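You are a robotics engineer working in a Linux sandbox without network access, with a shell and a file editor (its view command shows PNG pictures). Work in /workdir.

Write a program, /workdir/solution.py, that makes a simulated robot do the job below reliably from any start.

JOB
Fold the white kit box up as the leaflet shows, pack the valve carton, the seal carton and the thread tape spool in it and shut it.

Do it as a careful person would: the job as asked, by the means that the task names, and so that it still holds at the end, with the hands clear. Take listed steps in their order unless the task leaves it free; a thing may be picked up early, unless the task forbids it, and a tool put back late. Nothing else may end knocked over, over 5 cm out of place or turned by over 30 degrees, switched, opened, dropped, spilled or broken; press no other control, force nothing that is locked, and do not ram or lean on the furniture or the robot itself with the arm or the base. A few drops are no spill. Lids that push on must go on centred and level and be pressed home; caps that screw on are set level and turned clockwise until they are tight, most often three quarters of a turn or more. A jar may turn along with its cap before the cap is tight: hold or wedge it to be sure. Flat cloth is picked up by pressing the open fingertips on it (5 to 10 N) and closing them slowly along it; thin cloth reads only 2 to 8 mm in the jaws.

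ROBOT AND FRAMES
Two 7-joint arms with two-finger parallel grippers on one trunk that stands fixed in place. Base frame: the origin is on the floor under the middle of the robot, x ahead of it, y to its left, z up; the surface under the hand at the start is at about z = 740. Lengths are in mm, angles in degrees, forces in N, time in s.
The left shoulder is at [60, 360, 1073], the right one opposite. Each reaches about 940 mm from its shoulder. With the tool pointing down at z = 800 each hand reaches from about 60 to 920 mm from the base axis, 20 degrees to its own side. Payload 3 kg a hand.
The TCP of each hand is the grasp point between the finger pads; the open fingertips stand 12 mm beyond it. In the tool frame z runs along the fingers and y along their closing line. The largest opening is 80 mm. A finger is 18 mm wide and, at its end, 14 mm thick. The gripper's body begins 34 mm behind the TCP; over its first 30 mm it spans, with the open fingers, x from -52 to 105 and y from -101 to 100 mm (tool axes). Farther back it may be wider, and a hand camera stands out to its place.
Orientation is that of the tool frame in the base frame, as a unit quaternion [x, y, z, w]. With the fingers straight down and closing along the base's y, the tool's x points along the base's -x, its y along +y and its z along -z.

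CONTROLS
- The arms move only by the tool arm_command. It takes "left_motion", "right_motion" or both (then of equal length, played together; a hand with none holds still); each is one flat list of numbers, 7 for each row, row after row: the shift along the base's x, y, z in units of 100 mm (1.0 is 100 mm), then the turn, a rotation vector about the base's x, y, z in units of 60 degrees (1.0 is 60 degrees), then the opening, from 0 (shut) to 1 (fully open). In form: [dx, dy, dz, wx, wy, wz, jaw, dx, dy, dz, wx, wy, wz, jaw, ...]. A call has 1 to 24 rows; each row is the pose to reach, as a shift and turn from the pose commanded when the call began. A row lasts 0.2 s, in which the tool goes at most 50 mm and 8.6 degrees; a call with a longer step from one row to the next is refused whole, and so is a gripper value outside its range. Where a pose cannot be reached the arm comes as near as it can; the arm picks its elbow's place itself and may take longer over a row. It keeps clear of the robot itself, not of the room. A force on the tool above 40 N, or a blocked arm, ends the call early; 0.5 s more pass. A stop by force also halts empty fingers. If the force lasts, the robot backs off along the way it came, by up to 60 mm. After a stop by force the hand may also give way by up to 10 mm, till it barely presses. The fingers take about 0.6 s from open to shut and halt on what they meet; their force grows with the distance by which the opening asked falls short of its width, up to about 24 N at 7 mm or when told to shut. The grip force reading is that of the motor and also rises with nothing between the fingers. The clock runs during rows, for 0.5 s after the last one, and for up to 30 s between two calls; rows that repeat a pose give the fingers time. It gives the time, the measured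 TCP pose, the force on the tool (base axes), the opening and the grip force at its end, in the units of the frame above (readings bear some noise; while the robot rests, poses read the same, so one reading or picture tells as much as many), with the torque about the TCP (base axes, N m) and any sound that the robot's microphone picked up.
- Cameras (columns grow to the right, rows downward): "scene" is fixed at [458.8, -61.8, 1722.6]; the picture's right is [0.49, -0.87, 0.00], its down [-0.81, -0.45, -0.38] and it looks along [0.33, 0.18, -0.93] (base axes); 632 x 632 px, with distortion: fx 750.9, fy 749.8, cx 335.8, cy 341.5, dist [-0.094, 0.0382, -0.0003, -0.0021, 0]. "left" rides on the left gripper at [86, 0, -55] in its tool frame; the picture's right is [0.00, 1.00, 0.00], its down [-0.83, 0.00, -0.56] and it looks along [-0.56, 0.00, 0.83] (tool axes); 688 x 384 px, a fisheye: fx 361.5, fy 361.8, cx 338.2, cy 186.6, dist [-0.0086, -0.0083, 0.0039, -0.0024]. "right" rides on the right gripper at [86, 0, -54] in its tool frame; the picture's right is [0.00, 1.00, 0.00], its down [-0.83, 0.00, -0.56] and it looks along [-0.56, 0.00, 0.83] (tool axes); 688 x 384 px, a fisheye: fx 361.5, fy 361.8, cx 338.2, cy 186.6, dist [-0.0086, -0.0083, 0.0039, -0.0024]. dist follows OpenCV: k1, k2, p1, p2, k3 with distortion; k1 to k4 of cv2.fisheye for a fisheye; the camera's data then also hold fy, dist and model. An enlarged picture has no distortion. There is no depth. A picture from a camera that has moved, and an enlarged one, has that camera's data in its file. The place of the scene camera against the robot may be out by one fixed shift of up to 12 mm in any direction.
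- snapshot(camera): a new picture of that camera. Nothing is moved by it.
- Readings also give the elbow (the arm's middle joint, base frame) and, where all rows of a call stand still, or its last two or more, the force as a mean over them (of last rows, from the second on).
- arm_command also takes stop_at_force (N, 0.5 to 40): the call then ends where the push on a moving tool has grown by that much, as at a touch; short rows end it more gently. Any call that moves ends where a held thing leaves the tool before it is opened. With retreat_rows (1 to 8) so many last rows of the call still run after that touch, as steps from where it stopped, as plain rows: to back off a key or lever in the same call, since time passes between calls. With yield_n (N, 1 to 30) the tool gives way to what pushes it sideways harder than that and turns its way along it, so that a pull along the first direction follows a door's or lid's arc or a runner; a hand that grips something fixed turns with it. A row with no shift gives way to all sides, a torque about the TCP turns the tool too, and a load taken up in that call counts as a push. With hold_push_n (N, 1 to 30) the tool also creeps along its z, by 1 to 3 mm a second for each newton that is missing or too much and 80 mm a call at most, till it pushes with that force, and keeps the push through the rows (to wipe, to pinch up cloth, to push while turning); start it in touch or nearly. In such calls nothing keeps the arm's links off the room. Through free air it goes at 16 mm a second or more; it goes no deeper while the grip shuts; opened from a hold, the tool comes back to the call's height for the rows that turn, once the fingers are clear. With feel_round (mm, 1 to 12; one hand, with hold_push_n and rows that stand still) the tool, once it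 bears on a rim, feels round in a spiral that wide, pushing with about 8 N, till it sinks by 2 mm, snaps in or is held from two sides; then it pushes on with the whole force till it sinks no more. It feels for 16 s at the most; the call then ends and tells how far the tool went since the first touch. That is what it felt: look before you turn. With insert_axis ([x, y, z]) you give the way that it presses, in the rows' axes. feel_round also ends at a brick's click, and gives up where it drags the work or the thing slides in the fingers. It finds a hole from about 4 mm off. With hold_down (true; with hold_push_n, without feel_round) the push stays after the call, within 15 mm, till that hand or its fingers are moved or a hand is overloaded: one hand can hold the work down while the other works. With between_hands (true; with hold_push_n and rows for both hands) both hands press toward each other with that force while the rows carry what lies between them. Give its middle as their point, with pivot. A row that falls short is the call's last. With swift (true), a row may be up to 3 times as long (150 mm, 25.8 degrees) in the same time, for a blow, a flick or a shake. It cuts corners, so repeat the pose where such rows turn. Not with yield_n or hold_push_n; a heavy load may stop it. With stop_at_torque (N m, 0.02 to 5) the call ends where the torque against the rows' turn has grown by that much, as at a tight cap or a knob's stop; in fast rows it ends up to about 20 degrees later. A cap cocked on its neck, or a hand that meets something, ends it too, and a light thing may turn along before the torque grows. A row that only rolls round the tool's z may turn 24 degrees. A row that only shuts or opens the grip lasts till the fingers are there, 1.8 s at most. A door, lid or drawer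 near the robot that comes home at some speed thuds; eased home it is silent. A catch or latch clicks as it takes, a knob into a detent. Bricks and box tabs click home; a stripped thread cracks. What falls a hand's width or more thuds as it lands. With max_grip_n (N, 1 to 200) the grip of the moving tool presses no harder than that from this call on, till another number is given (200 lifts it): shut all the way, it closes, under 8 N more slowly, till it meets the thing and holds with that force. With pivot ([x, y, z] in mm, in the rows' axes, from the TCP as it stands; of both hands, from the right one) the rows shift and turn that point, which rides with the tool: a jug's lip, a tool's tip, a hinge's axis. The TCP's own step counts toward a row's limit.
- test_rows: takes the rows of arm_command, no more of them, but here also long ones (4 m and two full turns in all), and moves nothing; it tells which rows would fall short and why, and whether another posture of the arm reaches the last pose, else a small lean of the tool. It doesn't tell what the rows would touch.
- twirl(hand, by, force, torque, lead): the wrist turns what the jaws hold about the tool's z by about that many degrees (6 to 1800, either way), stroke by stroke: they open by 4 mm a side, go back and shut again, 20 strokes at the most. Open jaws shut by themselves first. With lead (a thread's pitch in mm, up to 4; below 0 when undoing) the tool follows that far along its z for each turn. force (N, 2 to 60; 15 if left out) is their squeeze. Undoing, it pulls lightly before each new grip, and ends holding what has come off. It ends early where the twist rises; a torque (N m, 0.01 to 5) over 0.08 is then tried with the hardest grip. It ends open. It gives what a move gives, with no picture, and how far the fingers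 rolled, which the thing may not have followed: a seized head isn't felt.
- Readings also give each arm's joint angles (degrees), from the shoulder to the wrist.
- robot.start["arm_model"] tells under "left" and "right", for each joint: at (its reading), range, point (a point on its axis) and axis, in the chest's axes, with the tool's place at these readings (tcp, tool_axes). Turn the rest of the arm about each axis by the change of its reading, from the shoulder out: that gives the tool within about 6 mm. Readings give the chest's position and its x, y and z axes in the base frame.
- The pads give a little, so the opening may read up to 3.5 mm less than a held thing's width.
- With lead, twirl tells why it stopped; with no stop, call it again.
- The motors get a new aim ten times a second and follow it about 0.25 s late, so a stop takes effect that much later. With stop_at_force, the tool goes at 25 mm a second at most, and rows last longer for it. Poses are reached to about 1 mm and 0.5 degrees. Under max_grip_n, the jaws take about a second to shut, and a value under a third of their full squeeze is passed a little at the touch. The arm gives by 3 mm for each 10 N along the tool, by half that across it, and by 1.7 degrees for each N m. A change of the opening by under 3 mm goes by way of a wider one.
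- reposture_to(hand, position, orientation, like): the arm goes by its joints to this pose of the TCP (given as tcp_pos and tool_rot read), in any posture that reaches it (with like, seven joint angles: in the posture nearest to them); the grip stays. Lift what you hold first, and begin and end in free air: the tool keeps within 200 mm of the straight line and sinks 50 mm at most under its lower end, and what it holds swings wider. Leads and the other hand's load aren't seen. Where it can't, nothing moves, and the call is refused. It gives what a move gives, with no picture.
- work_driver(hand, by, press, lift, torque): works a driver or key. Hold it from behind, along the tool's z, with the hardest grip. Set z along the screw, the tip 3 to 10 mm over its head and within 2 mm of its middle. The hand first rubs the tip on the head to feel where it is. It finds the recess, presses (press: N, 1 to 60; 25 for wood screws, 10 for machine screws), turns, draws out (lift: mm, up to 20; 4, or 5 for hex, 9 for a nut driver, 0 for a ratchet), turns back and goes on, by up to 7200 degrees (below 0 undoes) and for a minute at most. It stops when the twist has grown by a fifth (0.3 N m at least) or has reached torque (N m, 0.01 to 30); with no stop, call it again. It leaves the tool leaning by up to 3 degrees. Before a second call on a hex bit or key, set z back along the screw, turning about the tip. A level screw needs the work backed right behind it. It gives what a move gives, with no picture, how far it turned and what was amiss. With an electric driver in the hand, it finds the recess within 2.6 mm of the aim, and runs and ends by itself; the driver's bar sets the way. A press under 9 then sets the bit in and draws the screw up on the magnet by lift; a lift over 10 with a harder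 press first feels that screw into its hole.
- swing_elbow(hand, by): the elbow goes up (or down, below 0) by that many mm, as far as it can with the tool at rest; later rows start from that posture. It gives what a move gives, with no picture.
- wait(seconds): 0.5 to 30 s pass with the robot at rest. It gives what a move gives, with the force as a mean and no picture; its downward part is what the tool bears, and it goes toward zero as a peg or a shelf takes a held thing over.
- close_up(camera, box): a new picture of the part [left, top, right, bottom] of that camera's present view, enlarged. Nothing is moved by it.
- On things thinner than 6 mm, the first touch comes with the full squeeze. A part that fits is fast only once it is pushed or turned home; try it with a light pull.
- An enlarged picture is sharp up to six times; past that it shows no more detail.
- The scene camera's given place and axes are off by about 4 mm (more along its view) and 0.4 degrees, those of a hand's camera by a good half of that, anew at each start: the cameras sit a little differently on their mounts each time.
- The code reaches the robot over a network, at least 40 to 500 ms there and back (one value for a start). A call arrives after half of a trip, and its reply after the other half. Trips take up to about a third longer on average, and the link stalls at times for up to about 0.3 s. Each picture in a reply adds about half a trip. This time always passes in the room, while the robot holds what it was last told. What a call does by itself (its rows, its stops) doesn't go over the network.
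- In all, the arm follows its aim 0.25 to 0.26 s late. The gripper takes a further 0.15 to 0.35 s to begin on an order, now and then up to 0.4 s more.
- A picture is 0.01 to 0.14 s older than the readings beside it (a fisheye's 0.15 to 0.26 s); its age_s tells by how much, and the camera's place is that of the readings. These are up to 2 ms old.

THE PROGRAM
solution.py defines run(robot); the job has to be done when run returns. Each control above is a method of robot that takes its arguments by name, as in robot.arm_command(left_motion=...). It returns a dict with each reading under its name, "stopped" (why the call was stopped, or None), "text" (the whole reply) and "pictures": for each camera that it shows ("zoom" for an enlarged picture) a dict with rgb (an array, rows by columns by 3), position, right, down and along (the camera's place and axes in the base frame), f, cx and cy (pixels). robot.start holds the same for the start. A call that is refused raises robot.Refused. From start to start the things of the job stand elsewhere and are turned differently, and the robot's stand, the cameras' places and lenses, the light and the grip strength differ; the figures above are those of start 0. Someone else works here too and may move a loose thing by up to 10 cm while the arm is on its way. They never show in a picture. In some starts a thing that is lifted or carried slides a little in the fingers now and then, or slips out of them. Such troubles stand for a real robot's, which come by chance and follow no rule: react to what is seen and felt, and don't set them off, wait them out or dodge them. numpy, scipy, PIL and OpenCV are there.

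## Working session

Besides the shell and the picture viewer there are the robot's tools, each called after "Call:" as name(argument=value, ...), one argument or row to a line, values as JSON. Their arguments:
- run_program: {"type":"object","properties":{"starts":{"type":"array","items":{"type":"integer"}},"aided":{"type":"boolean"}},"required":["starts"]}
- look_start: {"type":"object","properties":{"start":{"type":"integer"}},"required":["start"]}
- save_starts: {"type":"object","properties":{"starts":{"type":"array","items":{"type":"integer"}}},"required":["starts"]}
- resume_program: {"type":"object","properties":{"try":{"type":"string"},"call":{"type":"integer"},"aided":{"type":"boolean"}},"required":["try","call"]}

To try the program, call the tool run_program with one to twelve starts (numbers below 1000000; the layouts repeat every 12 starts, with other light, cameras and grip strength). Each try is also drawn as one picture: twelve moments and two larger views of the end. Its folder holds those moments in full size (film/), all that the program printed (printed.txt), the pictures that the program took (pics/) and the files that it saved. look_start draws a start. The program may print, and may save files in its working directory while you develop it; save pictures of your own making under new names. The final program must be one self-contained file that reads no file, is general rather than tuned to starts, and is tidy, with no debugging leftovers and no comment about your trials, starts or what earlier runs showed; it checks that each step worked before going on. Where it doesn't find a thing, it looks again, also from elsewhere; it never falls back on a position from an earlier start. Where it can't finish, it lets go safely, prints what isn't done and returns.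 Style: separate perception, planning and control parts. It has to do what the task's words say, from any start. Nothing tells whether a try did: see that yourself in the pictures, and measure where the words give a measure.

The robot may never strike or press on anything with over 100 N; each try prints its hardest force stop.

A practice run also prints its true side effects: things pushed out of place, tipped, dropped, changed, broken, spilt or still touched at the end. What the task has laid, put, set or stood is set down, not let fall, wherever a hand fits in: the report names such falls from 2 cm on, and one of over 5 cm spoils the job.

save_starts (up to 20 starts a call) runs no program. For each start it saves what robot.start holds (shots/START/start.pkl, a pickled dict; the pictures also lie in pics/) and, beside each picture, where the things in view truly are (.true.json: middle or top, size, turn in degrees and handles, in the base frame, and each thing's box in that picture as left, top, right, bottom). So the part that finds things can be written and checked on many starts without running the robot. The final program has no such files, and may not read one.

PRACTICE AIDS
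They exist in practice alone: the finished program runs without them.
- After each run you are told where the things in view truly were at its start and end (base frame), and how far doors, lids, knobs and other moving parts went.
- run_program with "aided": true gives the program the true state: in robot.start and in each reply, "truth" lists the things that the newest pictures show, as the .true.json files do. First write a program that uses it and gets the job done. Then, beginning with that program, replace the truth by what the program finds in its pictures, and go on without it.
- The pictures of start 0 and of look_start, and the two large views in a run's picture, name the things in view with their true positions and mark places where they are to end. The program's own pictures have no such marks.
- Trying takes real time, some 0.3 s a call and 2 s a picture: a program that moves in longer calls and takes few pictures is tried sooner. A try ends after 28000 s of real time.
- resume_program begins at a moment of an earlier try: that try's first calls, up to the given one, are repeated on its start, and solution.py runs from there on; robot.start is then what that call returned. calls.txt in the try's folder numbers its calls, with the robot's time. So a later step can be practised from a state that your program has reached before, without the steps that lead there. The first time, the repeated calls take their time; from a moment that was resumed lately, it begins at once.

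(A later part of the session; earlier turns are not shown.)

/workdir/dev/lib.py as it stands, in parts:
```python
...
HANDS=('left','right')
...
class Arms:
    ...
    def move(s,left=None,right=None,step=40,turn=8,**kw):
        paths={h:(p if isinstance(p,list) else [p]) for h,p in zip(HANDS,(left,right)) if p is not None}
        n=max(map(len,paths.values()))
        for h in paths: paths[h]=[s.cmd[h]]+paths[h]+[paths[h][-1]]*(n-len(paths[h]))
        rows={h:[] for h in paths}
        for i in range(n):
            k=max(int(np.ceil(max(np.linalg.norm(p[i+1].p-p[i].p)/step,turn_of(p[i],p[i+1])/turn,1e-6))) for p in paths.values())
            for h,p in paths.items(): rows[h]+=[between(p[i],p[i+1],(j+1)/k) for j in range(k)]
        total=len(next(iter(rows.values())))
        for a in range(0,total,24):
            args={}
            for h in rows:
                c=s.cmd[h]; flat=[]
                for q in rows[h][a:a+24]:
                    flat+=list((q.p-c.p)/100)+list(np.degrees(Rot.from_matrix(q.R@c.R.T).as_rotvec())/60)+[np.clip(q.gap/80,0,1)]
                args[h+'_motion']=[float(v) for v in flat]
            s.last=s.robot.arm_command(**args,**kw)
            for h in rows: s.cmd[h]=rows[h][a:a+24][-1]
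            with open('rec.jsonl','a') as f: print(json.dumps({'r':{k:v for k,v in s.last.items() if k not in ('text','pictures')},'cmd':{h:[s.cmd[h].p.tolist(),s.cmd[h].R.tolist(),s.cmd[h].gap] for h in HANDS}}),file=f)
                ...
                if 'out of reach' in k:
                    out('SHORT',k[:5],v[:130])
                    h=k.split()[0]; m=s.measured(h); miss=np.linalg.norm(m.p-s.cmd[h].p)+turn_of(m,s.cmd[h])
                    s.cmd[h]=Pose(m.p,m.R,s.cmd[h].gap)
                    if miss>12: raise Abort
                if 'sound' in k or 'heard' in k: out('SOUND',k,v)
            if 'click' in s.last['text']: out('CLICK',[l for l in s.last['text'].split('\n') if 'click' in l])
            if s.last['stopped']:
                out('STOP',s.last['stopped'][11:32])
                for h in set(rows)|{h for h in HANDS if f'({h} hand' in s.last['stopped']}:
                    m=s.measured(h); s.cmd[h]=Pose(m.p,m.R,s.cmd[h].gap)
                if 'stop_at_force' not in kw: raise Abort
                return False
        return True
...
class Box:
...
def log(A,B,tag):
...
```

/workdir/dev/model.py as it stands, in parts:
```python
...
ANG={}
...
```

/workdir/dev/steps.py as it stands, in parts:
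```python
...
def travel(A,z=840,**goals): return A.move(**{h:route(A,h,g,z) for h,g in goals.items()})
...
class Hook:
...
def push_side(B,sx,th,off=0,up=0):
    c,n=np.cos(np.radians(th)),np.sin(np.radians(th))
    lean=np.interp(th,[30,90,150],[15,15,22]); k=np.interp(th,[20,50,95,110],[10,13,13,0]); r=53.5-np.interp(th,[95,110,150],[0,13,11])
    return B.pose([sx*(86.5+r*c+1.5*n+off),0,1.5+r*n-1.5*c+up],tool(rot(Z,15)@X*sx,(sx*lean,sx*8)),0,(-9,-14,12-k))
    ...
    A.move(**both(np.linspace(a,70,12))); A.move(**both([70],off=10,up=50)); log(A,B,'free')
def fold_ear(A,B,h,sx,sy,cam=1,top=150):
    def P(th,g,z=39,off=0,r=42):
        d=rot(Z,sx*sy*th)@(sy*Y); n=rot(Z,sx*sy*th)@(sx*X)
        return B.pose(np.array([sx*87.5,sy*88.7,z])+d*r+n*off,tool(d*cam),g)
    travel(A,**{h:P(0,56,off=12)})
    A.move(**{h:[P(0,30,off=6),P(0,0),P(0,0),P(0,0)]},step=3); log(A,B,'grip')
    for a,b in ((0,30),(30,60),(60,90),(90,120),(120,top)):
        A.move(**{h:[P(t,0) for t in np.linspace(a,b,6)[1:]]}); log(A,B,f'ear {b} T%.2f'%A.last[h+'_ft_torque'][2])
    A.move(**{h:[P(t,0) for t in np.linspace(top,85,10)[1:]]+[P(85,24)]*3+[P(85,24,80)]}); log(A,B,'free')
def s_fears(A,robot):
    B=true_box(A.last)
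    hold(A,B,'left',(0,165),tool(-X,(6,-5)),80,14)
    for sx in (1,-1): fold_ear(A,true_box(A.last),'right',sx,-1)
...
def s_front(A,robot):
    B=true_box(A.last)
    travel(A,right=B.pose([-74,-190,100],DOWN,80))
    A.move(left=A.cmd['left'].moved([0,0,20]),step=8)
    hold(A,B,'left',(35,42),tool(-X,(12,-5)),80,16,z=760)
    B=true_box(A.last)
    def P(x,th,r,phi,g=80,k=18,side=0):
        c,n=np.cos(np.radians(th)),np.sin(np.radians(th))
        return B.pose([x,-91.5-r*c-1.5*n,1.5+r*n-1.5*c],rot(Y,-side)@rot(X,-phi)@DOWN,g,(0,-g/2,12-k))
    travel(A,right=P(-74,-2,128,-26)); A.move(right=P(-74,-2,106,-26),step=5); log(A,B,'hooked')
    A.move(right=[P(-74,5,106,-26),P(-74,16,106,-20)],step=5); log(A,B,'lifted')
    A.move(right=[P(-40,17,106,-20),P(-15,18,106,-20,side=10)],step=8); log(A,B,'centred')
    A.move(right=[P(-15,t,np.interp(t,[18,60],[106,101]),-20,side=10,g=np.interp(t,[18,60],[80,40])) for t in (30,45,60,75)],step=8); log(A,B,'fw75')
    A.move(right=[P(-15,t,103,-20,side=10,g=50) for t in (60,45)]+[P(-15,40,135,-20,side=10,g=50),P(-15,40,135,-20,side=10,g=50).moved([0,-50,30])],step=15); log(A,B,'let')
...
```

```bash
cd /workdir; python - <<'E'
s=open('dev/steps.py').read()
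s=s.replace("def fold_ear(A,B,h,sx,sy,cam=1,top=150)","def fold_ear(A,B,h,sx,sy,cam=1,top=160)")
s=s.replace("def fold_ear(","""def s_more(A,robot):
    B=Box((581,173),0.7); P=lambda *a,**k:push_side(B,*a,**k); a=148
    both=lambda ths,**kw:dict(left=[P(1,t,**kw) for t in ths],right=[P(-1,t,**kw) for t in ths])
    for b in (153,158,163,168):
        A.move(**both(np.linspace(a,b,8)[1:])); log(A,B,f'->{b}'); a=b
    A.last=robot.wait(seconds=8); log(A,B,'held')
    A.move(**both(np.linspace(a,70,12))); A.move(**both([70],off=10,up=50)); log(A,B,'free')
    A.last=robot.wait(seconds=8); log(A,B,'rest')
def fold_ear(""",1)
open('dev/steps.py','w').write(s)
E
./B "more" 32 39
```

```text
(no output)
```

Call:
resume_program(
  try="032_start3",
  call=39,
  aided=true,
)

```text
start 3: the program ran to its end; ended at 121 s after 8 calls; force stops 0; side effects: none; picture: runs/033_start3/film.png
truly, at the start (base frame, mm): white kit box middle [703.0, 162.0, 741.0], turned 24.0 degrees; valve carton middle [843.0, -149.0, 750.0], turned -60.0 degrees; white kit box inside top [703.0, 164.0, 743.0], turned 24.0 degrees; seal carton middle [715.0, -105.0, 750.0], turned -107.0 degrees; thread tape spool middle [709.0, -192.0, 749.0], turned -99.0 degrees; white kit box left back ear middle [553.0, 224.0, 741.0], turned to 0.0 degrees (shut 90.0, open 0.0); white kit box left lid wing middle [515.0, 335.0, 741.0], turned to 0.0 degrees (shut 90.0, open 0.0); white kit box back wall middle [656.0, 270.0, 741.0], turned to -0.0 degrees (shut 90.0, open 0.0); white kit box lid middle [610.0, 374.0, 741.0], turned to -0.0 degrees (shut 90.0, open 0.0); white kit box left side middle [600.0, 116.0, 741.0], turned to -0.0 degrees (shut 90.0, open 0.0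); white kit box lid flap middle [566.0, 473.0, 741.0], turned to 0.0 degrees (shut 90.0, open 0.0); white kit box right back ear middle [759.0, 315.0, 741.0], turned to 0.0 degrees (shut 90.0, open 0.0); white kit box right lid wing middle [703.0, 418.0, 741.0], turned to 0.0 degrees (shut 90.0, open 0.0); white kit box left front ear middle [648.0, 9.0, 741.0], turned to -0.0 degrees (shut 90.0, open 0.0); white kit box right side middle [807.0, 208.0, 741.0], turned to -0.0 degrees (shut 90.0, open 0.0); white kit box front wall middle [751.0, 54.0, 741.0], turned to -0.0 degrees (shut 90.0, open 0.0)
truly, at the end (base frame, mm): white kit box middle [581.0, 174.0, 741.0], turned 2.0 degrees; valve carton middle [843.0, -149.0, 750.0], turned -60.0 degrees; white kit box inside top [581.0, 175.0, 743.0], turned 2.0 degrees; seal carton middle [715.0, -105.0, 750.0], turned -107.0 degrees; thread tape spool middle [709.0, -192.0, 749.0], turned -99.0 degrees; white kit box right side middle [666.0, 176.0, 768.0], turned to 94.7 degrees (shut 90.0, open 0.0); white kit box left side middle [497.0, 171.0, 768.0], turned to 94.3 degrees (shut 90.0, open 0.0); white kit box right front ear middle [686.0, 64.0, 769.0], turned to -35.9 degrees (shut 90.0, open 0.0); white kit box left back ear middle [477.0, 283.0, 769.0], turned to -35.0 degrees (shut 90.0, open 0.0); white kit box right back ear middle [680.0, 288.0, 769.0], turned to -36.1 degrees (shut 90.0, open 0.0); white kit box left front ear middle [483.0, 59.0, 769.0], turned to -34.7 degrees (shut 90.0, open 0.0); white kit box front wall middle [585.0, 55.0, 742.0], turned to 0.1 degrees (shut 90.0, open 0.0); white kit box back wall middle [578.0, 292.0, 741.0], turned to -0.0 degrees (shut 90.0, open 0.0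); white kit box wall top middle [585.0, 26.0, 742.0], turned to 0.1 degrees (shut 90.0, open 0.0); white kit box inner wall middle [586.0, -4.0, 742.0], turned to 0.0 degrees (shut 90.0, open 0.0); white kit box left lid wing middle [472.0, 406.0, 742.0], turned to 0.1 degrees (shut 90.0, open 0.0)
truly, parts that move: white kit box left back ear turns from 90 (shut) to 0 (open) degrees: 0 at the start, -66 to 0 on the way, -35 at the end; white kit box left lid wing turns from 90 (shut) to 0 (open) degrees: 0 at the start, 0 to 0.1 on the way, 0.1 at the end; white kit box back wall turns from 90 (shut) to 0 (open) degrees: -0 at the start, -0 to 0.1 on the way, -0 at the end; white kit box lid turns from 90 (shut) to 0 (open) degrees: -0 at the start, -0 to -0 on the way, 0 at the end; white kit box left side turns from 90 (shut) to 0 (open) degrees: -0 at the start, -2.5 to 158.6 on the way, 94.3 at the end; white kit box lid flap turns from 90 (shut) to 0 (open) degrees: 0 at the start, 0 to 0 on the way, 0 at the end; white kit box right back ear turns from 90 (shut) to 0 (open) degrees: 0 at the start, -68.4 to 0 on the way, -36.1 at the end; white kit box right lid wing turns from 90 (shut) to 0 (open) degrees: 0 at the start, 0 to 0.2 on the way, 0.2 at the end
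```

```bash
cd /workdir; ./L; ls runs/032*/pics
```

```text
/workdir/runs/033_start3 14:04
== more #39
->153    #40 |l F9.0,-1.0,6.7 e2.7,0.0,4.5 |r F-4.7,-2.2,7.5 e-2.0,0.6,4.3 | box 581,174,741 yaw 2 tilt 0 LS=143.7 RS=143.9 LFE=-15.6 RFE=-15.4 LBE=-15.8 RBE=-15.6
->158    #41 |l F6.9,2.0,14.1 e3.1,0.2,6.1 |r F-7.9,-3.3,11.2 e-2.3,1.0,6.2 | LS=146.1 RS=146.4 LFE=-20.9 RFE=-21.6 LBE=-21.1 RBE=-21.8
->163    #42 |l F5.5,-0.8,14.8 e3.6,0.3,8.0 |r F-8.3,-2.3,15.6 e-2.6,0.9,8.0 | LS=148.9 RS=148.9 LFE=-28.2 RFE=-28.5 LBE=-28.4 RBE=-28.7
->168    #43 |l F4.1,1.1,21.0 e3.8,0.3,10.1 |r F-9.6,-6.7,17.8 e-2.8,0.8,10.0 | box 582,174,741 yaw 2 tilt 0 LS=151.3 RS=151.1 LFE=-36.8 RFE=-36.4 LBE=-37.2 RBE=-36.8
held     #44 |l F1.5,1.7,11.8 e1.8,-0.2,6.0 |r F-2.8,-2.3,11.6 e-0.8,1.2,6.3 | LS=158.6 RS=159.3 LFE=-65.7 RFE=-68.0 LBE=-66.0 RBE=-68.4
free     #46 |l |r | box 581,174,741 yaw 2 tilt 0 LS=94.3 RS=94.7 LFE=-34.7 RFE=-35.9 LBE=-35.0 RBE=-36.1
rest     #47 |l |r |
107_scene.json
107_scene.png
108_zoom.json
108_zoom.png
```

```bash
cd /workdir; python - <<'E'
s=open('dev/steps.py').read()
s=s.replace("travel(A,**{h:P(0,56,off=12)})","t0=ANG[('R' if sx>0 else 'L')+('B' if sy>0 else 'F')+'E']/2\n    travel(A,**{h:P(t0,56,off=8)})")
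s=s.replace("[P(0,30,off=6),P(0,0),P(0,0),P(0,0)]","[P(t0,30,off=4),P(t0,0),P(t0,0),P(t0,0)]")
s=s.replace("((0,30),(30,60),(60,90),(90,120),(120,top))","((t0,90),(90,top))").replace("np.linspace(a,b,6)[1:]]}); log(A,B,f'ear","np.linspace(a,b,15)[1:]]}); log(A,B,f'ear")
open('dev/steps.py','w').write(s)
E
./B "fears front roll look" 33 47; head -3 runs/033*/calls.txt
```

```text
1 3.8 s arm_command
2 5.2 s arm_command
3 6.3 s arm_command
```

Call:
resume_program(
  try="033_start3",
  call=47,
  aided=true,
)

```text
start 3: the program ran to its end; ended at 137 s after 7 calls; force stops 1, the hardest at 40 N; side effects: kit box lid is still touched; kit box right front ear is still touched; picture: runs/034_start3/film.png
truly, at the start (base frame, mm): white kit box middle [703.0, 162.0, 741.0], turned 24.0 degrees; valve carton middle [843.0, -149.0, 750.0], turned -60.0 degrees; white kit box inside top [703.0, 164.0, 743.0], turned 24.0 degrees; seal carton middle [715.0, -105.0, 750.0], turned -107.0 degrees; thread tape spool middle [709.0, -192.0, 749.0], turned -99.0 degrees; white kit box left back ear middle [553.0, 224.0, 741.0], turned to 0.0 degrees (shut 90.0, open 0.0); white kit box left lid wing middle [515.0, 335.0, 741.0], turned to 0.0 degrees (shut 90.0, open 0.0); white kit box back wall middle [656.0, 270.0, 741.0], turned to -0.0 degrees (shut 90.0, open 0.0); white kit box lid middle [610.0, 374.0, 741.0], turned to -0.0 degrees (shut 90.0, open 0.0); white kit box left side middle [600.0, 116.0, 741.0], turned to -0.0 degrees (shut 90.0, open 0.0); white kit box lid flap middle [566.0, 473.0, 741.0], turned to 0.0 degrees (shut 90.0, open 0.0); white kit box right back ear middle [759.0, 315.0, 741.0], turned to 0.0 degrees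 (shut 90.0, open 0.0); white kit box right lid wing middle [703.0, 418.0, 741.0], turned to 0.0 degrees (shut 90.0, open 0.0); white kit box left front ear middle [648.0, 9.0, 741.0], turned to -0.0 degrees (shut 90.0, open 0.0); white kit box right side middle [807.0, 208.0, 741.0], turned to -0.0 degrees (shut 90.0, open 0.0); white kit box front wall middle [751.0, 54.0, 741.0], turned to -0.0 degrees (shut 90.0, open 0.0)
truly, at the end (base frame, mm): white kit box middle [584.0, 174.0, 742.0], turned 2.0 degrees; valve carton middle [843.0, -149.0, 750.0], turned -60.0 degrees; white kit box inside top [584.0, 175.0, 744.0], turned 2.0 degrees; seal carton middle [715.0, -105.0, 750.0], turned -107.0 degrees; thread tape spool middle [709.0, -192.0, 749.0], turned -99.0 degrees; white kit box lid middle [575.0, 405.0, 741.0], turned to 0.3 degrees (shut 90.0, open 0.0); white kit box right front ear middle [683.0, 61.0, 769.0], turned to -17.1 degrees (shut 90.0, open 0.0); white kit box left lid wing middle [472.0, 404.0, 742.0], turned to 0.1 degrees (shut 90.0, open 0.0); white kit box back wall middle [579.0, 292.0, 742.0], turned to -0.1 degrees (shut 90.0, open 0.0); white kit box right lid wing middle [677.0, 412.0, 742.0], turned to 0.7 degrees (shut 90.0, open 0.0); white kit box front wall middle [588.0, 56.0, 742.0], turned to 0.0 degrees (shut 90.0, open 0.0); white kit box wall top middle [589.0, 26.0, 743.0], turned to 0.1 degrees (shut 90.0, open 0.0); white kit box inner wall middle [590.0, -4.0, 743.0], turned to 0.0 degrees (shut 90.0, open 0.0); white kit box right side middle [670.0, 177.0, 769.0], turned to 89.9 degrees (shut 90.0, open 0.0); white kit box left back ear middle [478.0, 282.0, 769.0], turned to -34.9 degrees (shut 90.0, open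 0.0); white kit box right back ear middle [683.0, 290.0, 768.0], turned to -36.1 degrees (shut 90.0, open 0.0)
truly, parts that move: white kit box left back ear turns from 90 (shut) to 0 (open) degrees: 0 at the start, -66 to 0 on the way, -34.9 at the end; white kit box left lid wing turns from 90 (shut) to 0 (open) degrees: 0 at the start, 0 to 0.1 on the way, 0.1 at the end; white kit box back wall turns from 90 (shut) to 0 (open) degrees: -0 at the start, -0.1 to 0.1 on the way, -0.1 at the end; white kit box lid turns from 90 (shut) to 0 (open) degrees: -0 at the start, -0 to 0.4 on the way, 0.3 at the end; white kit box left side turns from 90 (shut) to 0 (open) degrees: -0 at the start, -0 to 158.6 on the way, 94.3 at the end; white kit box lid flap turns from 90 (shut) to 0 (open) degrees: 0 at the start, 0 to 0.4 on the way, 0.4 at the end; white kit box right back ear turns from 90 (shut) to 0 (open) degrees: 0 at the start, -68.4 to 0 on the way, -36.1 at the end; white kit box right lid wing turns from 90 (shut) to 0 (open) degrees: 0 at the start, 0 to 0.7 on the way, 0.7 at the end
```

```bash
cd /workdir; ./L
```

```text
/workdir/runs/034_start3 14:05
== fears #47
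hold     #52 |l F-0.6,-0.9,13.9 e1.5,-0.0,4.7 |r | box 581,174,742 yaw 2 tilt 0 LS=94.3 RS=94.7 LFE=-34.7 LBE=-35.0 RBE=-36.1 RW=0.7
STOP row 5 (left hand): th
ABORT    #54 |l F-0.5,-0.3,1.7 |r g2.3 | box 584,174,742 yaw 2 tilt 0 RS=89.9 RFE=-17.0
```

```bash
cd /workdir; python - <<'E'
import json,glob
for d in sorted(glob.glob('runs/*/rec.jsonl')):
    rs=[json.loads(l) for l in open(d)]
    for i,r in enumerate(rs):
        if r['r']['stopped']:
            p=rs[i-1]['r']; print(d[5:8],r['r']['t'],r['r']['stopped'][:330],'| before',p['left_ft_force'],p['right_ft_force'],p['left_tcp_pos'],p['left_finger_gap'])
E
```

```text
014 23.8 stopped in row 6 (left hand): the force on the tool passed its limit at 40 N (the readings are from after the stop); the commanded pose is now the measured one | before [-1.8, 0.3, 11.6] [-0.3, 0.4, 0.0] [548.7, 169.2, 765.5] 59.4
014 24.6 stopped in row 2 (left hand): the force on the tool passed its limit at 40 N (the readings are from after the stop); the commanded pose is now the measured one | before [-0.5, -0.3, 1.6] [1.4, 0.3, 0.0] [555.6, 167.9, 766.7] 46.4
014 36.3 stopped in row 3 (left hand): the force on the tool passed its limit at 40 N (the readings are from after the stop); the commanded pose is now the measured one | before [0.0, -0.5, 0.2] [-0.5, 0.3, -1.0] [555.3, 168.7, 767.3] 50.9
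014 82.2 stopped in row 11 (left hand): the force on the tool passed its limit at 40 N (the readings are from after the stop); the commanded pose is now the measured one | before [3.4, -2.8, 12.8] [0.1, 0.3, 0.3] [542.9, 168.6, 763.3] 73.7
014 98.7 stopped in row 3 (left hand): the force on the tool passed its limit at 40 N (the readings are from after the stop); the commanded pose is now the measured one | before [-11.8, 2.6, 30.3] [0.3, -0.2, 0.4] [564.7, 166.6, 768.5] 39.4
016 32.9 stopped in row 2 (left hand): the force on the tool passed its limit at 40 N (the readings are from after the stop); the commanded pose is now the measured one | before [-1.6, 0.4, 11.8] [-1.3, -0.6, 0.5] [553.7, 168.4, 764.0] 52.8
017 166.1 stopped in row 4 (left hand): the force on the tool passed its limit at 40 N (the readings are from after the stop); the commanded pose is now the measured one | before [1.7, -1.0, 11.8] [-4.6, -2.3, 14.7] [598.3, 230.3, 756.4] 0.3
017 167.1 stopped in row 2 (left hand): the force on the tool passed its limit at 40 N (the readings are from after the stop); the commanded pose is now the measured one | before [1.8, -5.2, 5.6] [-0.1, -0.8, 6.9] [599.8, 228.0, 759.2] 12.9
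020 111.5 stopped in row 10 (left hand): the force on the tool passed its limit at 40 N (the readings are from after the stop); the commanded pose is now the measured one | before [-5.2, 7.1, 15.7] [6.6, -15.0, 4.8] [566.0, 284.8, 759.1] 78.6
023 154.2 stopped in row 8 (right hand): the force on the tool passed its limit at 40 N (the readings are from after the stop); the commanded pose is now the measured one | before [-5.7, 1.8, 15.5] [-0.3, 0.1, -0.1] [588.5, 257.2, 759.4] 79.1
025 191.1 stopped in row 2 (right hand): the force on the tool passed its limit at 47 N (the readings are from after the stop); the commanded pose is now the measured one | before [-0.7, -0.6, -0.5] [-3.5, -1.3, 38.2] [601.7, 483.5, 902.2] 80.1
026 106.2 stopped in row 5 (left hand): the force on the tool passed its limit at 40 N (the readings are from after the stop); the commanded pose is now the measured one | before [0.6, 6.2, 19.3] [0.5, -0.2, 0.2] [647.6, 177.4, 762.1] 79.4
027 116.8 stopped in row 2 (left hand): the force on the tool passed its limit at 40 N (the readings are from after the stop); the commanded pose is now the measured one | before [-6.4, -0.3, 21.2] [0.0, -0.1, -0.1] [514.8, 174.2, 760.0] 54.6
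027 159.7 stopped in row 4 (left hand): the force on the tool passed its limit at 40 N (the readings are from after the stop); the commanded pose is now the measured one | before [-3.7, -1.1, 18.3] [0.3, -1.1, -0.3] [639.4, 175.0, 761.6] 80.3
027 163.1 stopped in row 4 (left hand): the force on the tool passed its limit at 40 N (the readings are from after the stop); the commanded pose is now the measured one | before [-1.4, -0.3, 19.7] [-0.3, -0.1, 0.5] [641.9, 174.9, 762.2] 79.2
027 211.4 stopped in row 4 (left hand): the force on the tool passed its limit at 40 N (the readings are from after the stop); the commanded pose is now the measured one | before [-7.0, -0.3, 21.8] [-0.1, -0.1, 0.3] [493.7, 211.0, 758.9] 54.0
027 335.4 stopped in row 3 (left hand): the force on the tool passed its limit at 40 N (the readings are from after the stop); the commanded pose is now the measured one | before [-8.5, 1.4, 20.4] [-0.1, 0.6, -0.3] [507.8, 175.6, 760.5] 54.6
028 105.1 stopped in row 2 (left hand): the force on the tool passed its limit at 40 N (the readings are from after the stop); the commanded pose is now the measured one | before [0.7, 3.5, 19.9] [0.4, 0.6, 0.6] [644.9, 174.2, 767.8] 78.9
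032 194.1 stopped in row 3 (right hand): the force on the tool passed its limit at 42 N (the readings are from after the stop); the commanded pose is now the measured one | before [0.8, 0.9, -0.9] [-2.8, -2.4, 31.8] [608.9, 489.6, 901.3] 79.9
034 136.7 stopped in row 5 (left hand): the force on the tool passed its limit at 40 N (the readings are from after the stop); the commanded pose is now the measured one | before [0.1, -1.2, 14.0] [-0.3, -0.3, 0.5] [569.5, 391.2, 758.7] 80.2
```

```bash
cd /workdir/dev; python - <<'E'
from lib import *
import glob
D={h:[] for h in HANDS}
for d in sorted(glob.glob('../runs/*/rec.jsonl')):
    for l in open(d):
        r=json.loads(l)['r']
        for h in HANDS:
            R=Rot.from_quat(r[h+'_tool_rot']).as_matrix(); g=r[h+'_finger_gap']
            c=np.array([[sx*9,sy*(g/2+14),12] for sx in(-1,1) for sy in(-1,1)],float)@R.T+r[h+'_tcp_pos']
            i=c[:,2].argmin()
            if c[i,2]<746 and c[i,0]>530: D[h].append((round(np.degrees(abs(R[2,0]))/4)*4,round(np.degrees(abs(R[2,1]))/4)*4,round(r[h+'_ft_force'][2]/3)*3,c[i,2]))
for h in HANDS:
    a=np.array(D[h]); print(h)
    for k in sorted({tuple(x[:2]) for x in a}):
        b=a[(a[:,:2]==k).all(1)]; print(' ',tuple(map(int,k)),' '.join('%dN:%.1f(%d)'%(f,np.median(b[b[:,2]==f,3])-740,(b[:,2]==f).sum()) for f in sorted(set(b[:,2]))))
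E
```

```text
left
  (0, 0) 0N:2.4(6) 3N:0.3(2) 6N:1.3(4) 12N:0.3(2) 15N:0.9(2) 18N:2.5(3) 21N:0.2(7)
  (0, 4) 6N:2.5(5) 9N:2.5(8) 12N:2.6(1) 15N:2.5(1) 18N:2.5(1)
  (0, 8) 6N:3.0(1) 9N:2.1(1) 15N:1.9(2)
  (0, 12) 12N:2.0(1) 15N:1.7(2)
  (0, 16) 0N:4.2(2) 3N:3.1(4) 12N:2.0(9) 15N:1.6(4)
  (0, 20) 6N:3.1(2) 12N:2.0(28) 15N:1.6(1) 18N:1.6(1)
  (0, 24) 0N:3.8(1) 18N:1.5(1) 30N:3.1(1)
  (0, 28) 18N:1.6(1) 24N:2.3(1)
  (0, 32) 15N:1.9(1)
  (0, 36) 15N:1.8(1) 18N:1.5(1)
  (0, 40) 6N:2.8(1)
  (4, 0) 0N:3.8(2)
  (4, 4) 0N:4.9(8) 3N:3.0(1) 9N:1.9(1) 12N:2.2(38) 15N:2.1(26) 18N:1.9(3)
  (4, 8) 3N:2.4(4) 6N:2.2(1) 9N:1.3(3) 12N:1.2(4) 15N:1.4(4) 18N:1.3(19) 21N:1.1(14) 24N:1.1(4)
  (4, 12) 0N:2.6(2) 3N:2.4(1) 12N:1.0(1) 15N:1.2(1)
  (4, 16) 0N:5.3(4) 9N:1.3(1) 12N:0.9(4) 18N:0.4(5) 21N:0.3(4) 24N:0.3(2)
  (4, 20) 0N:5.6(1) 18N:0.2(2) 21N:0.5(1)
  (4, 24) 3N:1.8(2) 18N:0.7(1)
  (8, 4) 12N:2.4(1)
  (8, 8) 3N:2.3(6) 6N:1.8(15) 9N:1.6(5) 18N:1.3(4) 21N:1.2(2) 24N:1.2(1)
  (8, 12) -3N:0.7(1) 0N:2.9(7) 3N:2.9(3) 6N:2.4(1) 9N:1.3(1) 12N:0.6(27) 15N:0.7(8)
  (8, 16) 9N:1.1(7) 12N:1.1(5) 18N:0.3(2) 21N:0.4(2)
  (8, 20) 0N:5.3(2)
  (12, 4) 0N:3.0(1) 12N:2.0(1) 15N:2.1(27) 18N:2.0(11)
  (12, 8) 0N:4.5(1)
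  (12, 16) 3N:2.5(1) 18N:0.4(1) 21N:0.4(1)
  (16, 4) 0N:5.5(3)
  (20, 16) 12N:0.4(10) 15N:0.2(4)
  (24, 12) -3N:1.5(1) 0N:2.4(5)
right
  (8, 4) 9N:2.5(6) 12N:2.4(7) 15N:4.4(2)
  (8, 8) 3N:2.5(7) 6N:2.0(15) 9N:1.7(2)
  (20, 16) 9N:2.1(1) 12N:0.1(7) 15N:0.1(1)
```

```bash
cd /workdir; sed -i "s/tool(-X,(6,-5)),80,14)/tool(-X,(6,-5)),76,5)/; s/tool(-X,(12,-5)),80,16,z=760)/tool(-X,(12,-5)),76,8,z=760)/" dev/steps.py; ./B "fears front roll look" 33 47
```

```text
(no output)
```

Call:
resume_program(
  try="033_start3",
  call=47,
  aided=true,
)

```text
start 3: the program ran to its end; ended at 180 s after 18 calls; force stops 1, the hardest at 40 N; side effects: kit box right side is still touched; picture: runs/035_start3/film.png
truly, at the start (base frame, mm): white kit box middle [703.0, 162.0, 741.0], turned 24.0 degrees; valve carton middle [843.0, -149.0, 750.0], turned -60.0 degrees; white kit box inside top [703.0, 164.0, 743.0], turned 24.0 degrees; seal carton middle [715.0, -105.0, 750.0], turned -107.0 degrees; thread tape spool middle [709.0, -192.0, 749.0], turned -99.0 degrees; white kit box left back ear middle [553.0, 224.0, 741.0], turned to 0.0 degrees (shut 90.0, open 0.0); white kit box left lid wing middle [515.0, 335.0, 741.0], turned to 0.0 degrees (shut 90.0, open 0.0); white kit box back wall middle [656.0, 270.0, 741.0], turned to -0.0 degrees (shut 90.0, open 0.0); white kit box lid middle [610.0, 374.0, 741.0], turned to -0.0 degrees (shut 90.0, open 0.0); white kit box left side middle [600.0, 116.0, 741.0], turned to -0.0 degrees (shut 90.0, open 0.0); white kit box lid flap middle [566.0, 473.0, 741.0], turned to 0.0 degrees (shut 90.0, open 0.0); white kit box right back ear middle [759.0, 315.0, 741.0], turned to 0.0 degrees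 (shut 90.0, open 0.0); white kit box right lid wing middle [703.0, 418.0, 741.0], turned to 0.0 degrees (shut 90.0, open 0.0); white kit box left front ear middle [648.0, 9.0, 741.0], turned to -0.0 degrees (shut 90.0, open 0.0); white kit box right side middle [807.0, 208.0, 741.0], turned to -0.0 degrees (shut 90.0, open 0.0); white kit box front wall middle [751.0, 54.0, 741.0], turned to -0.0 degrees (shut 90.0, open 0.0)
truly, at the end (base frame, mm): white kit box middle [581.0, 173.0, 741.0], turned 2.0 degrees; valve carton middle [843.0, -149.0, 750.0], turned -60.0 degrees; white kit box inside top [581.0, 175.0, 743.0], turned 2.0 degrees; seal carton middle [715.0, -105.0, 750.0], turned -107.0 degrees; thread tape spool middle [709.0, -192.0, 749.0], turned -99.0 degrees; white kit box back wall middle [578.0, 291.0, 742.0], turned to 0.0 degrees (shut 90.0, open 0.0); white kit box inner wall middle [587.0, -4.0, 742.0], turned to 0.0 degrees (shut 90.0, open 0.0); white kit box right back ear middle [682.0, 288.0, 768.0], turned to -36.1 degrees (shut 90.0, open 0.0); white kit box wall top middle [586.0, 25.0, 742.0], turned to 0.1 degrees (shut 90.0, open 0.0); white kit box left front ear middle [526.0, 79.0, 768.0], turned to 82.3 degrees (shut 90.0, open 0.0); white kit box front wall middle [585.0, 55.0, 742.0], turned to 0.4 degrees (shut 90.0, open 0.0); white kit box right side middle [668.0, 176.0, 768.0], turned to 88.9 degrees (shut 90.0, open 0.0); white kit box left back ear middle [474.0, 282.0, 768.0], turned to -34.9 degrees (shut 90.0, open 0.0); white kit box lid middle [574.0, 404.0, 742.0], turned to -0.0 degrees (shut 90.0, open 0.0); white kit box left side middle [494.0, 170.0, 768.0], turned to 89.1 degrees (shut 90.0, open 0.0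); white kit box right front ear middle [642.0, 83.0, 769.0], turned to 82.4 degrees (shut 90.0, open 0.0)
truly, parts that move: white kit box left back ear turns from 90 (shut) to 0 (open) degrees: 0 at the start, -35 to 0 on the way, -34.9 at the end; white kit box left lid wing turns from 90 (shut) to 0 (open) degrees: 0 at the start, 0 to 0.1 on the way, 0.1 at the end; white kit box back wall turns from 90 (shut) to 0 (open) degrees: -0 at the start, -1.9 to 0.1 on the way, 0 at the end; white kit box lid turns from 90 (shut) to 0 (open) degrees: -0 at the start, -0.1 to 1.5 on the way, -0 at the end; white kit box left side turns from 90 (shut) to 0 (open) degrees: -0 at the start, -0 to 94.3 on the way, 89.1 at the end; white kit box lid flap turns from 90 (shut) to 0 (open) degrees: 0 at the start, 0 to 0.3 on the way, 0.3 at the end; white kit box right back ear turns from 90 (shut) to 0 (open) degrees: 0 at the start, -36.1 to 0 on the way, -36.1 at the end; white kit box right lid wing turns from 90 (shut) to 0 (open) degrees: 0 at the start, 0 to 0.7 on the way, 0.6 at the end
```

```bash
cd /workdir; ./L
```

```text
/workdir/runs/035_start3 14:07
== fears #47
hold     #50 |l F-0.2,-0.8,6.2 |r | box 581,174,741 yaw 2 tilt 0 LS=94.3 RS=94.7 LFE=-34.7 LBE=-35.0 RBE=-36.1 RW=0.7
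grip     #52 |l F-0.3,0.0,6.4 |r F0.2,-2.8,-0.7 g2.2 | box 583,174,742 yaw 2 tilt 0 RS=90.1 RFE=-17.5
ear 90 T0.06 #53 |l F0.3,-0.7,5.8 |r g2.2 | RS=89.5 RFE=90.5
ear 160 T0.67 #54 |l F2.4,-2.8,5.5 |r F-5.4,0.7,3.0 g2.2 | box 583,173,742 yaw 2 tilt 0 RFE=157.7 BW=-0.5
free     #55 |l F1.0,-2.4,6.7 |r | RFE=82.5 LID=0.6
grip     #57 |l F0.4,-0.0,6.6 |r g2.5 | box 583,174,742 yaw 2 tilt 0 LS=90.3 LFE=-17.1 BW=0.0 LID=0.0
ear 90 T-0.16 #58 |l F-1.6,-2.7,7.1 |r F1.1,3.0,-1.1 g2.5 | box 581,173,742 yaw 2 tilt 0 LS=89.3 LFE=89.4 BW=-1.8 LID=1.4
ear 160 T-0.67 #59 |l F-2.6,-3.8,6.9 |r F3.9,3.7,0.8 g2.5 | box 582,172,742 yaw 2 tilt 0 LFE=157.5 FW=0.5
free     #60 |l F-0.5,-1.7,6.2 |r | box 581,172,742 yaw 2 tilt 0 LFE=82.3 BW=-0.5 LID=0.4
== front #60
hold     #64 |l F-0.7,-1.5,8.2 e0.6,-0.8,3.5 |r g77.4 | box 581,173,741 yaw 2 tilt 0 RS=88.9 BW=0.1 LID=-0.1
STOP row 8 (right hand): t
ABORT    #65 |l F-0.7,0.7,2.4 e1.0,-0.3,4.0 |r g77.4 |
```

```bash
cd /workdir; tail -1 runs/035*/rec.jsonl | python -c "
import json,sys; r=json.loads(sys.stdin.read()); print({k:v for k,v in r['r'].items() if k.startswith('right') or k=='stopped'}, r['cmd']['right'][0])"; ls runs/035*/film; python -c "
from PIL import Image
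im=Image.open('/workdir/runs/035_start3/film.png'); print(im.size)"
```

```text
{'stopped': 'stopped in row 8 (right hand): the force on the tool passed its limit at 40 N (the readings are from after the stop); the commanded pose is now the measured one', 'right_tcp_pos': [514.3, -8.9, 749.8], 'right_tool_rot': [-0.016, 0.975, 0.223, -0.004], 'right_ft_force': [-1.1, 0.6, -0.8], 'right_ft_torque': [-0.02, -0.02, 0.01], 'right_finger_gap': 77.4, 'right_grasp_force': 0.0, 'right_joint angles': [3.8, 42.5, 31.8, 125.5, 25.0, 6.0, -0.3], 'right_elbow': [320.3, -300.0, 1260.7], "right joints allow a turn about the tool's z of": [150.0, -280.0]} [513.1045757100322, -10.004216465738757, 747.6758597753194]
00_112s.png
01_121s.png
02_121s.png
03_128s.png
04_135s.png
05_142s.png
06_142s.png
07_151s.png
08_161s.png
09_172s.png
10_172s.png
11_180s.png
(1280, 1000)
```

```bash
cd /workdir; sed -i "s/def P(x,th,r,phi,g=80,k=18,side=0)/def P(x,th,r,phi,g=80,k=18,side=10)/; s/P(-74,/P(-78,/g; s/,-26)/,-23)/g" dev/steps.py; ./B "front roll look" 35 60
```

```text
(no output)
```

Call:
resume_program(
  try="035_start3",
  call=60,
  aided=true,
)

```text
start 3: the program ran to its end; ended at 222 s after 24 calls; force stops 0; side effects: kit box front is still touched; kit box inner is still touched; picture: runs/036_start3/film.png
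truly, at the start (base frame, mm): white kit box middle [703.0, 162.0, 741.0], turned 24.0 degrees; valve carton middle [843.0, -149.0, 750.0], turned -60.0 degrees; white kit box inside top [703.0, 164.0, 743.0], turned 24.0 degrees; seal carton middle [715.0, -105.0, 750.0], turned -107.0 degrees; thread tape spool middle [709.0, -192.0, 749.0], turned -99.0 degrees; white kit box left back ear middle [553.0, 224.0, 741.0], turned to 0.0 degrees (shut 90.0, open 0.0); white kit box left lid wing middle [515.0, 335.0, 741.0], turned to 0.0 degrees (shut 90.0, open 0.0); white kit box back wall middle [656.0, 270.0, 741.0], turned to -0.0 degrees (shut 90.0, open 0.0); white kit box lid middle [610.0, 374.0, 741.0], turned to -0.0 degrees (shut 90.0, open 0.0); white kit box left side middle [600.0, 116.0, 741.0], turned to -0.0 degrees (shut 90.0, open 0.0); white kit box lid flap middle [566.0, 473.0, 741.0], turned to 0.0 degrees (shut 90.0, open 0.0); white kit box right back ear middle [759.0, 315.0, 741.0], turned to 0.0 degrees (shut 90.0, open 0.0); white kit box right lid wing middle [703.0, 418.0, 741.0], turned to 0.0 degrees (shut 90.0, open 0.0); white kit box left front ear middle [648.0, 9.0, 741.0], turned to -0.0 degrees (shut 90.0, open 0.0); white kit box right side middle [807.0, 208.0, 741.0], turned to -0.0 degrees (shut 90.0, open 0.0); white kit box front wall middle [751.0, 54.0, 741.0], turned to -0.0 degrees (shut 90.0, open 0.0)
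truly, at the end (base frame, mm): white kit box middle [582.0, 171.0, 741.0], turned 2.0 degrees; valve carton middle [843.0, -149.0, 750.0], turned -60.0 degrees; white kit box inside top [582.0, 173.0, 743.0], turned 2.0 degrees; seal carton middle [715.0, -105.0, 750.0], turned -107.0 degrees; thread tape spool middle [709.0, -192.0, 749.0], turned -99.0 degrees; white kit box inner wall middle [585.0, 99.0, 771.0], turned to 54.2 degrees (shut 90.0, open 0.0); white kit box front wall middle [586.0, 80.0, 768.0], turned to 90.1 degrees (shut 90.0, open 0.0); white kit box wall top middle [586.0, 83.0, 794.0], turned to 96.5 degrees (shut 90.0, open 0.0); white kit box left front ear middle [529.0, 81.0, 768.0], turned to 89.7 degrees (shut 90.0, open 0.0); white kit box right front ear middle [643.0, 85.0, 768.0], turned to 89.7 degrees (shut 90.0, open 0.0); white kit box left side middle [496.0, 168.0, 768.0], turned to 90.0 degrees (shut 90.0, open 0.0); white kit box right side middle [669.0, 175.0, 768.0], turned to 90.0 degrees (shut 90.0, open 0.0); white kit box lid flap middle [568.0, 511.0, 742.0], turned to 0.3 degrees (shut 90.0, open 0.0); white kit box lid middle [573.0, 402.0, 741.0], turned to -0.0 degrees (shut 90.0, open 0.0); white kit box right lid wing middle [675.0, 410.0, 742.0], turned to 0.6 degrees (shut 90.0, open 0.0); white kit box back wall middle [577.0, 289.0, 741.0], turned to -0.0 degrees (shut 90.0, open 0.0)
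truly, parts that move: white kit box left back ear turns from 90 (shut) to 0 (open) degrees: 0 at the start, -35 to 0 on the way, -34.8 at the end; white kit box left lid wing turns from 90 (shut) to 0 (open) degrees: 0 at the start, 0 to 0.1 on the way, 0.1 at the end; white kit box back wall turns from 90 (shut) to 0 (open) degrees: -0 at the start, -1.9 to 0.1 on the way, -0 at the end; white kit box lid turns from 90 (shut) to 0 (open) degrees: -0 at the start, -0.1 to 1.5 on the way, -0 at the end; white kit box left side turns from 90 (shut) to 0 (open) degrees: -0 at the start, -0 to 94.3 on the way, 90 at the end; white kit box lid flap turns from 90 (shut) to 0 (open) degrees: 0 at the start, 0 to 0.3 on the way, 0.3 at the end; white kit box right back ear turns from 90 (shut) to 0 (open) degrees: 0 at the start, -36.1 to 0 on the way, -36.1 at the end; white kit box right lid wing turns from 90 (shut) to 0 (open) degrees: 0 at the start, 0 to 0.7 on the way, 0.6 at the end
```

```bash
cd /workdir; ./L
```

```text
/workdir/runs/036_start3 14:10
== front #60
hold     #65 |l F-1.4,0.8,7.9 e0.8,-0.7,3.7 |r g77.5 | box 581,173,741 yaw 2 tilt 0 LS=89.1 RS=86.2 LFE=82.3 LBE=-34.9 RBE=-36.1 RW=0.6
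hooked   #67 |l F0.9,-0.2,7.1 e0.8,-0.6,3.8 |r g77.5 | RFE=82.4
lifted   #68 |l F-0.7,-0.1,6.5 e0.7,-0.4,3.8 |r F0.2,-0.8,-1.8 | FW=11.2 WT=5.5 IW=4.7
centred  #69 |l F0.5,-0.4,7.3 e1.2,-0.3,3.8 |r F0.2,-1.7,-1.0 | box 583,173,741 yaw 3 tilt 0 RS=85.6 FW=12.8 WT=6.3 IW=5.3
fw75     #70 |l F-0.8,1.2,8.0 e1.2,-0.3,3.7 |r F0.3,-1.7,-0.4 | box 582,173,741 yaw 3 tilt 0 LS=86.7 LFE=87.7 RFE=87.3 FW=73.5 WT=5.3 IW=4.4
let      #71 |l F-0.1,1.2,7.6 e1.2,-0.4,3.7 |r | LFE=82.3 FW=34.1 WT=1.4 IW=1.4
== roll #71
fw90     #73 |l F-1.1,0.5,8.8 e1.2,-0.4,3.7 |r F0.0,-1.5,-0.7 | LS=85.7 RS=85.0 LFE=89.4 RFE=89.3 FW=88.2 WT=5.1 IW=4.1
roll     #74 |l F-1.2,1.8,9.0 e1.0,-0.3,3.7 |r F2.2,-2.4,0.6 g51.3 | box 582,173,741 yaw 2 tilt 0 LFE=90.1 RFE=90.5 FW=90.5 WT=10.7 IW=8.9
roll     #75 |l F-0.6,1.0,8.7 e1.0,-0.2,3.7 |r F-0.1,-3.3,0.2 g51.2 | box 582,174,741 yaw 2 tilt 0 LFE=93.2 RFE=92.8 WT=39.8 IW=12.7
roll     #76 |l F-1.2,1.9,9.0 e1.0,-0.2,3.7 |r F0.7,-2.7,4.2 e0.4,-0.0,3.6 | RS=85.9 LFE=96.1 RFE=96.4 WT=67.5
roll     #77 |l F-1.3,0.6,9.4 e0.9,-0.2,3.7 |r F-0.3,-1.4,7.3 e1.0,0.1,5.2 | LS=86.5 RS=86.5 LFE=95.5 RFE=95.5 IW=42.3
unheld   #78 |l |r F1.6,-0.7,3.4 | LS=87.4 RS=87.4 LFE=94.4 RFE=94.4 WT=74.1 IW=39.4
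pinch40 G2 #81 |l |r F-0.4,0.1,3.4 g40.8 | box 581,171,741 yaw 2 tilt 0 LS=88.0 RS=88.0 LFE=89.3 RFE=89.3 FW=86.2 WT=78.0 IW=34.2
pinch36 G3 #82 |l |r F-0.8,0.6,1.7 g37.3 | box 581,169,741 yaw 2 tilt 0 LS=89.2 RS=89.2 FW=89.4 WT=89.5 IW=35.6
pinch31 G5 #83 |l |r F-0.8,-0.8,3.9 | box 582,171,741 yaw 2 tilt 0 LS=90.0 RS=90.0 LFE=89.9 RFE=89.9 FW=90.3 WT=97.7 IW=43.8
STOP row 3 (right hand): t
ABORT    #84 |l |r F0.2,1.7,1.7 g21.1 | box 582,173,742 yaw 2 tilt 0 IW=59.8
```

```bash
cd /workdir; tail -1 runs/036*/rec.jsonl | python -c "
import json,sys; r=json.loads(sys.stdin.read()); print(r['r']['stopped'], r['cmd']['right'][2])"; ls runs/036*/pics
```

```text
stopped in row 3 (right hand): the held thing left the tool; the commanded pose is now the measured one 22.0
112_scene.json
112_scene.png
113_zoom.json
113_zoom.png
```

View /workdir/runs/036_start3/film.png

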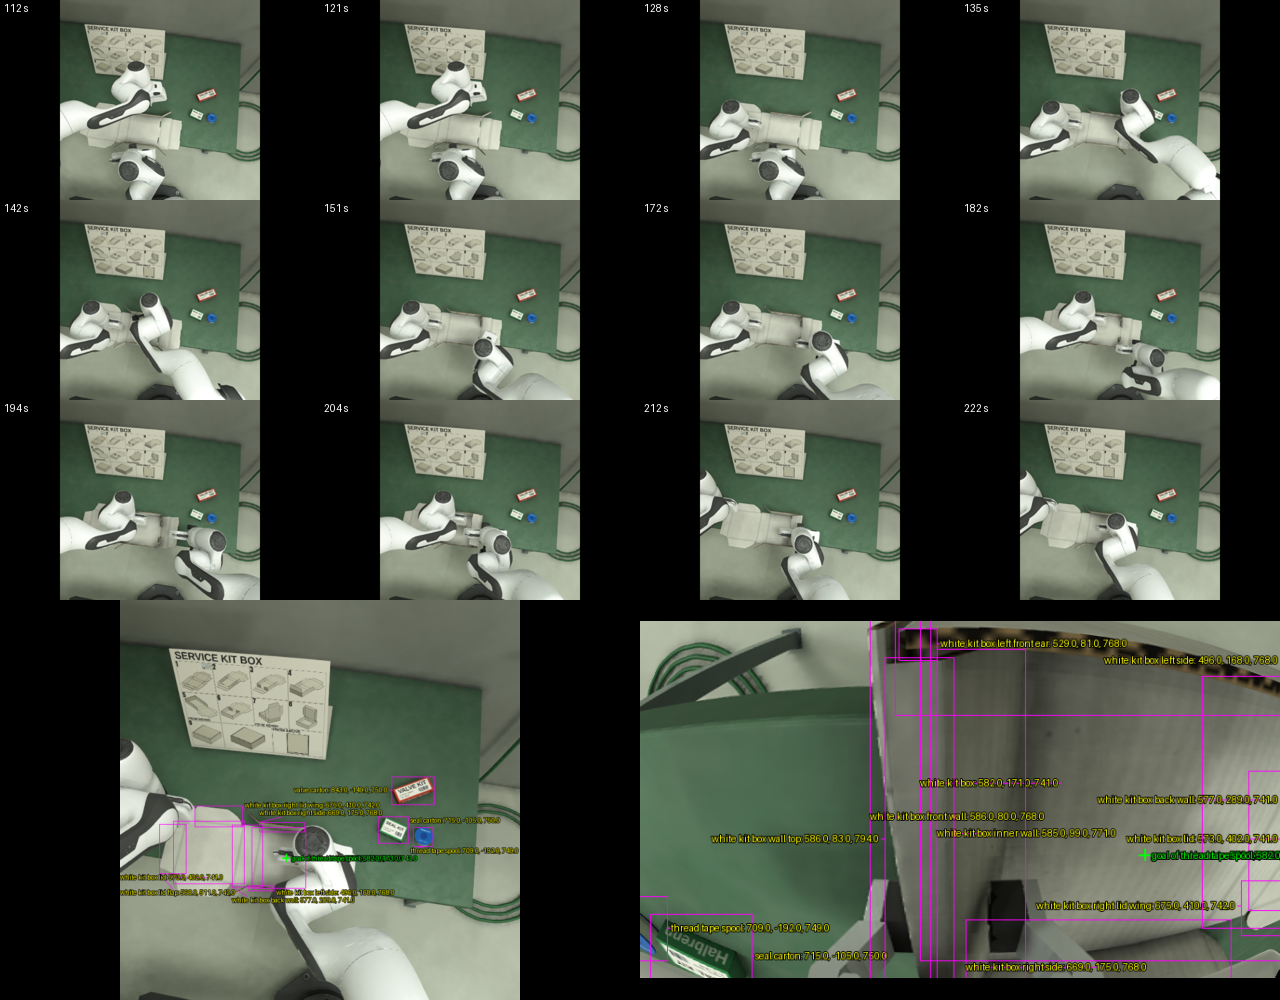

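```bash
cd /workdir; python - <<'E'
s=open('dev/lib.py').read()
s=s.replace("        for a in range(0,total,24):\n            args={}","        nxt=0\n        while nxt<total:\n            a=nxt; nxt+=24; args={}")
s=s.replace("                if 'stop_at_force' not in kw: raise Abort\n","                if 'left the tool' in s.last['stopped']:\n                    nxt=min(a+int(s.last['stopped'].split()[3]),total-1); continue\n                if 'stop_at_force' not in kw: raise Abort\n")
s=s.replace("s.last['stopped'][11:32]","s.last['stopped'][11:45]")
open('dev/lib.py','w').write(s)
E
./B "roll look" 36 71
```

```text
(no output)
```

Call:
resume_program(
  try="036_start3",
  call=71,
  aided=true,
)

```text
start 3: the program ran to its end; ended at 231 s after 20 calls; force stops 0; side effects: none; picture: runs/037_start3/film.png
truly, at the start (base frame, mm): white kit box middle [703.0, 162.0, 741.0], turned 24.0 degrees; valve carton middle [843.0, -149.0, 750.0], turned -60.0 degrees; white kit box inside top [703.0, 164.0, 743.0], turned 24.0 degrees; seal carton middle [715.0, -105.0, 750.0], turned -107.0 degrees; thread tape spool middle [709.0, -192.0, 749.0], turned -99.0 degrees; white kit box left back ear middle [553.0, 224.0, 741.0], turned to 0.0 degrees (shut 90.0, open 0.0); white kit box left lid wing middle [515.0, 335.0, 741.0], turned to 0.0 degrees (shut 90.0, open 0.0); white kit box back wall middle [656.0, 270.0, 741.0], turned to -0.0 degrees (shut 90.0, open 0.0); white kit box lid middle [610.0, 374.0, 741.0], turned to -0.0 degrees (shut 90.0, open 0.0); white kit box left side middle [600.0, 116.0, 741.0], turned to -0.0 degrees (shut 90.0, open 0.0); white kit box lid flap middle [566.0, 473.0, 741.0], turned to 0.0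 degrees (shut 90.0, open 0.0); white kit box right back ear middle [759.0, 315.0, 741.0], turned to 0.0 degrees (shut 90.0, open 0.0); white kit box right lid wing middle [703.0, 418.0, 741.0], turned to 0.0 degrees (shut 90.0, open 0.0); white kit box left front ear middle [648.0, 9.0, 741.0], turned to -0.0 degrees (shut 90.0, open 0.0); white kit box right side middle [807.0, 208.0, 741.0], turned to -0.0 degrees (shut 90.0, open 0.0); white kit box front wall middle [751.0, 54.0, 741.0], turned to -0.0 degrees (shut 90.0, open 0.0)
truly, at the end (base frame, mm): white kit box middle [582.0, 112.0, 741.0], turned 3.0 degrees; valve carton middle [843.0, -149.0, 750.0], turned -60.0 degrees; white kit box inside top [582.0, 114.0, 743.0], turned 3.0 degrees; seal carton middle [715.0, -105.0, 750.0], turned -107.0 degrees; thread tape spool middle [709.0, -192.0, 749.0], turned -99.0 degrees; white kit box inner wall middle [587.0, 13.0, 802.0], turned to 45.7 degrees (shut 90.0, open 0.0); white kit box wall top middle [588.0, -11.0, 787.0], turned to 55.3 degrees (shut 90.0, open 0.0); white kit box front wall middle [587.0, 4.0, 762.0], turned to 51.8 degrees (shut 90.0, open 0.0); white kit box left front ear middle [529.0, 20.0, 768.0], turned to 87.3 degrees (shut 90.0, open 0.0); white kit box lid flap middle [564.0, 451.0, 742.0], turned to 0.4 degrees (shut 90.0, open 0.0); white kit box lid middle [570.0, 343.0, 741.0], turned to -0.0 degrees (shut 90.0, open 0.0); white kit box right lid wing middle [672.0, 352.0, 742.0], turned to 0.6 degrees (shut 90.0, open 0.0); white kit box left side middle [495.0, 108.0, 768.0], turned to 90.0 degrees (shut 90.0, open 0.0); white kit box right side middle [668.0, 117.0, 768.0], turned to 90.0 degrees (shut 90.0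, open 0.0); white kit box left lid wing middle [467.0, 341.0, 742.0], turned to 0.1 degrees (shut 90.0, open 0.0); white kit box right back ear middle [680.0, 229.0, 768.0], turned to -36.0 degrees (shut 90.0, open 0.0)
truly, parts that move: white kit box left back ear turns from 90 (shut) to 0 (open) degrees: 0 at the start, -34.9 to 0 on the way, -34.9 at the end; white kit box left lid wing turns from 90 (shut) to 0 (open) degrees: 0 at the start, 0 to 0.1 on the way, 0.1 at the end; white kit box back wall turns from 90 (shut) to 0 (open) degrees: -0 at the start, -0.5 to 0.1 on the way, 0 at the end; white kit box lid turns from 90 (shut) to 0 (open) degrees: -0 at the start, -0.1 to 0.4 on the way, -0 at the end; white kit box left side turns from 90 (shut) to 0 (open) degrees: -0 at the start, -0 to 90 on the way, 90 at the end; white kit box lid flap turns from 90 (shut) to 0 (open) degrees: 0 at the start, 0 to 0.4 on the way, 0.4 at the end; white kit box right back ear turns from 90 (shut) to 0 (open) degrees: 0 at the start, -36.1 to 0 on the way, -36 at the end; white kit box right lid wing turns from 90 (shut) to 0 (open) degrees: 0 at the start, 0 to 0.6 on the way, 0.6 at the end
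```

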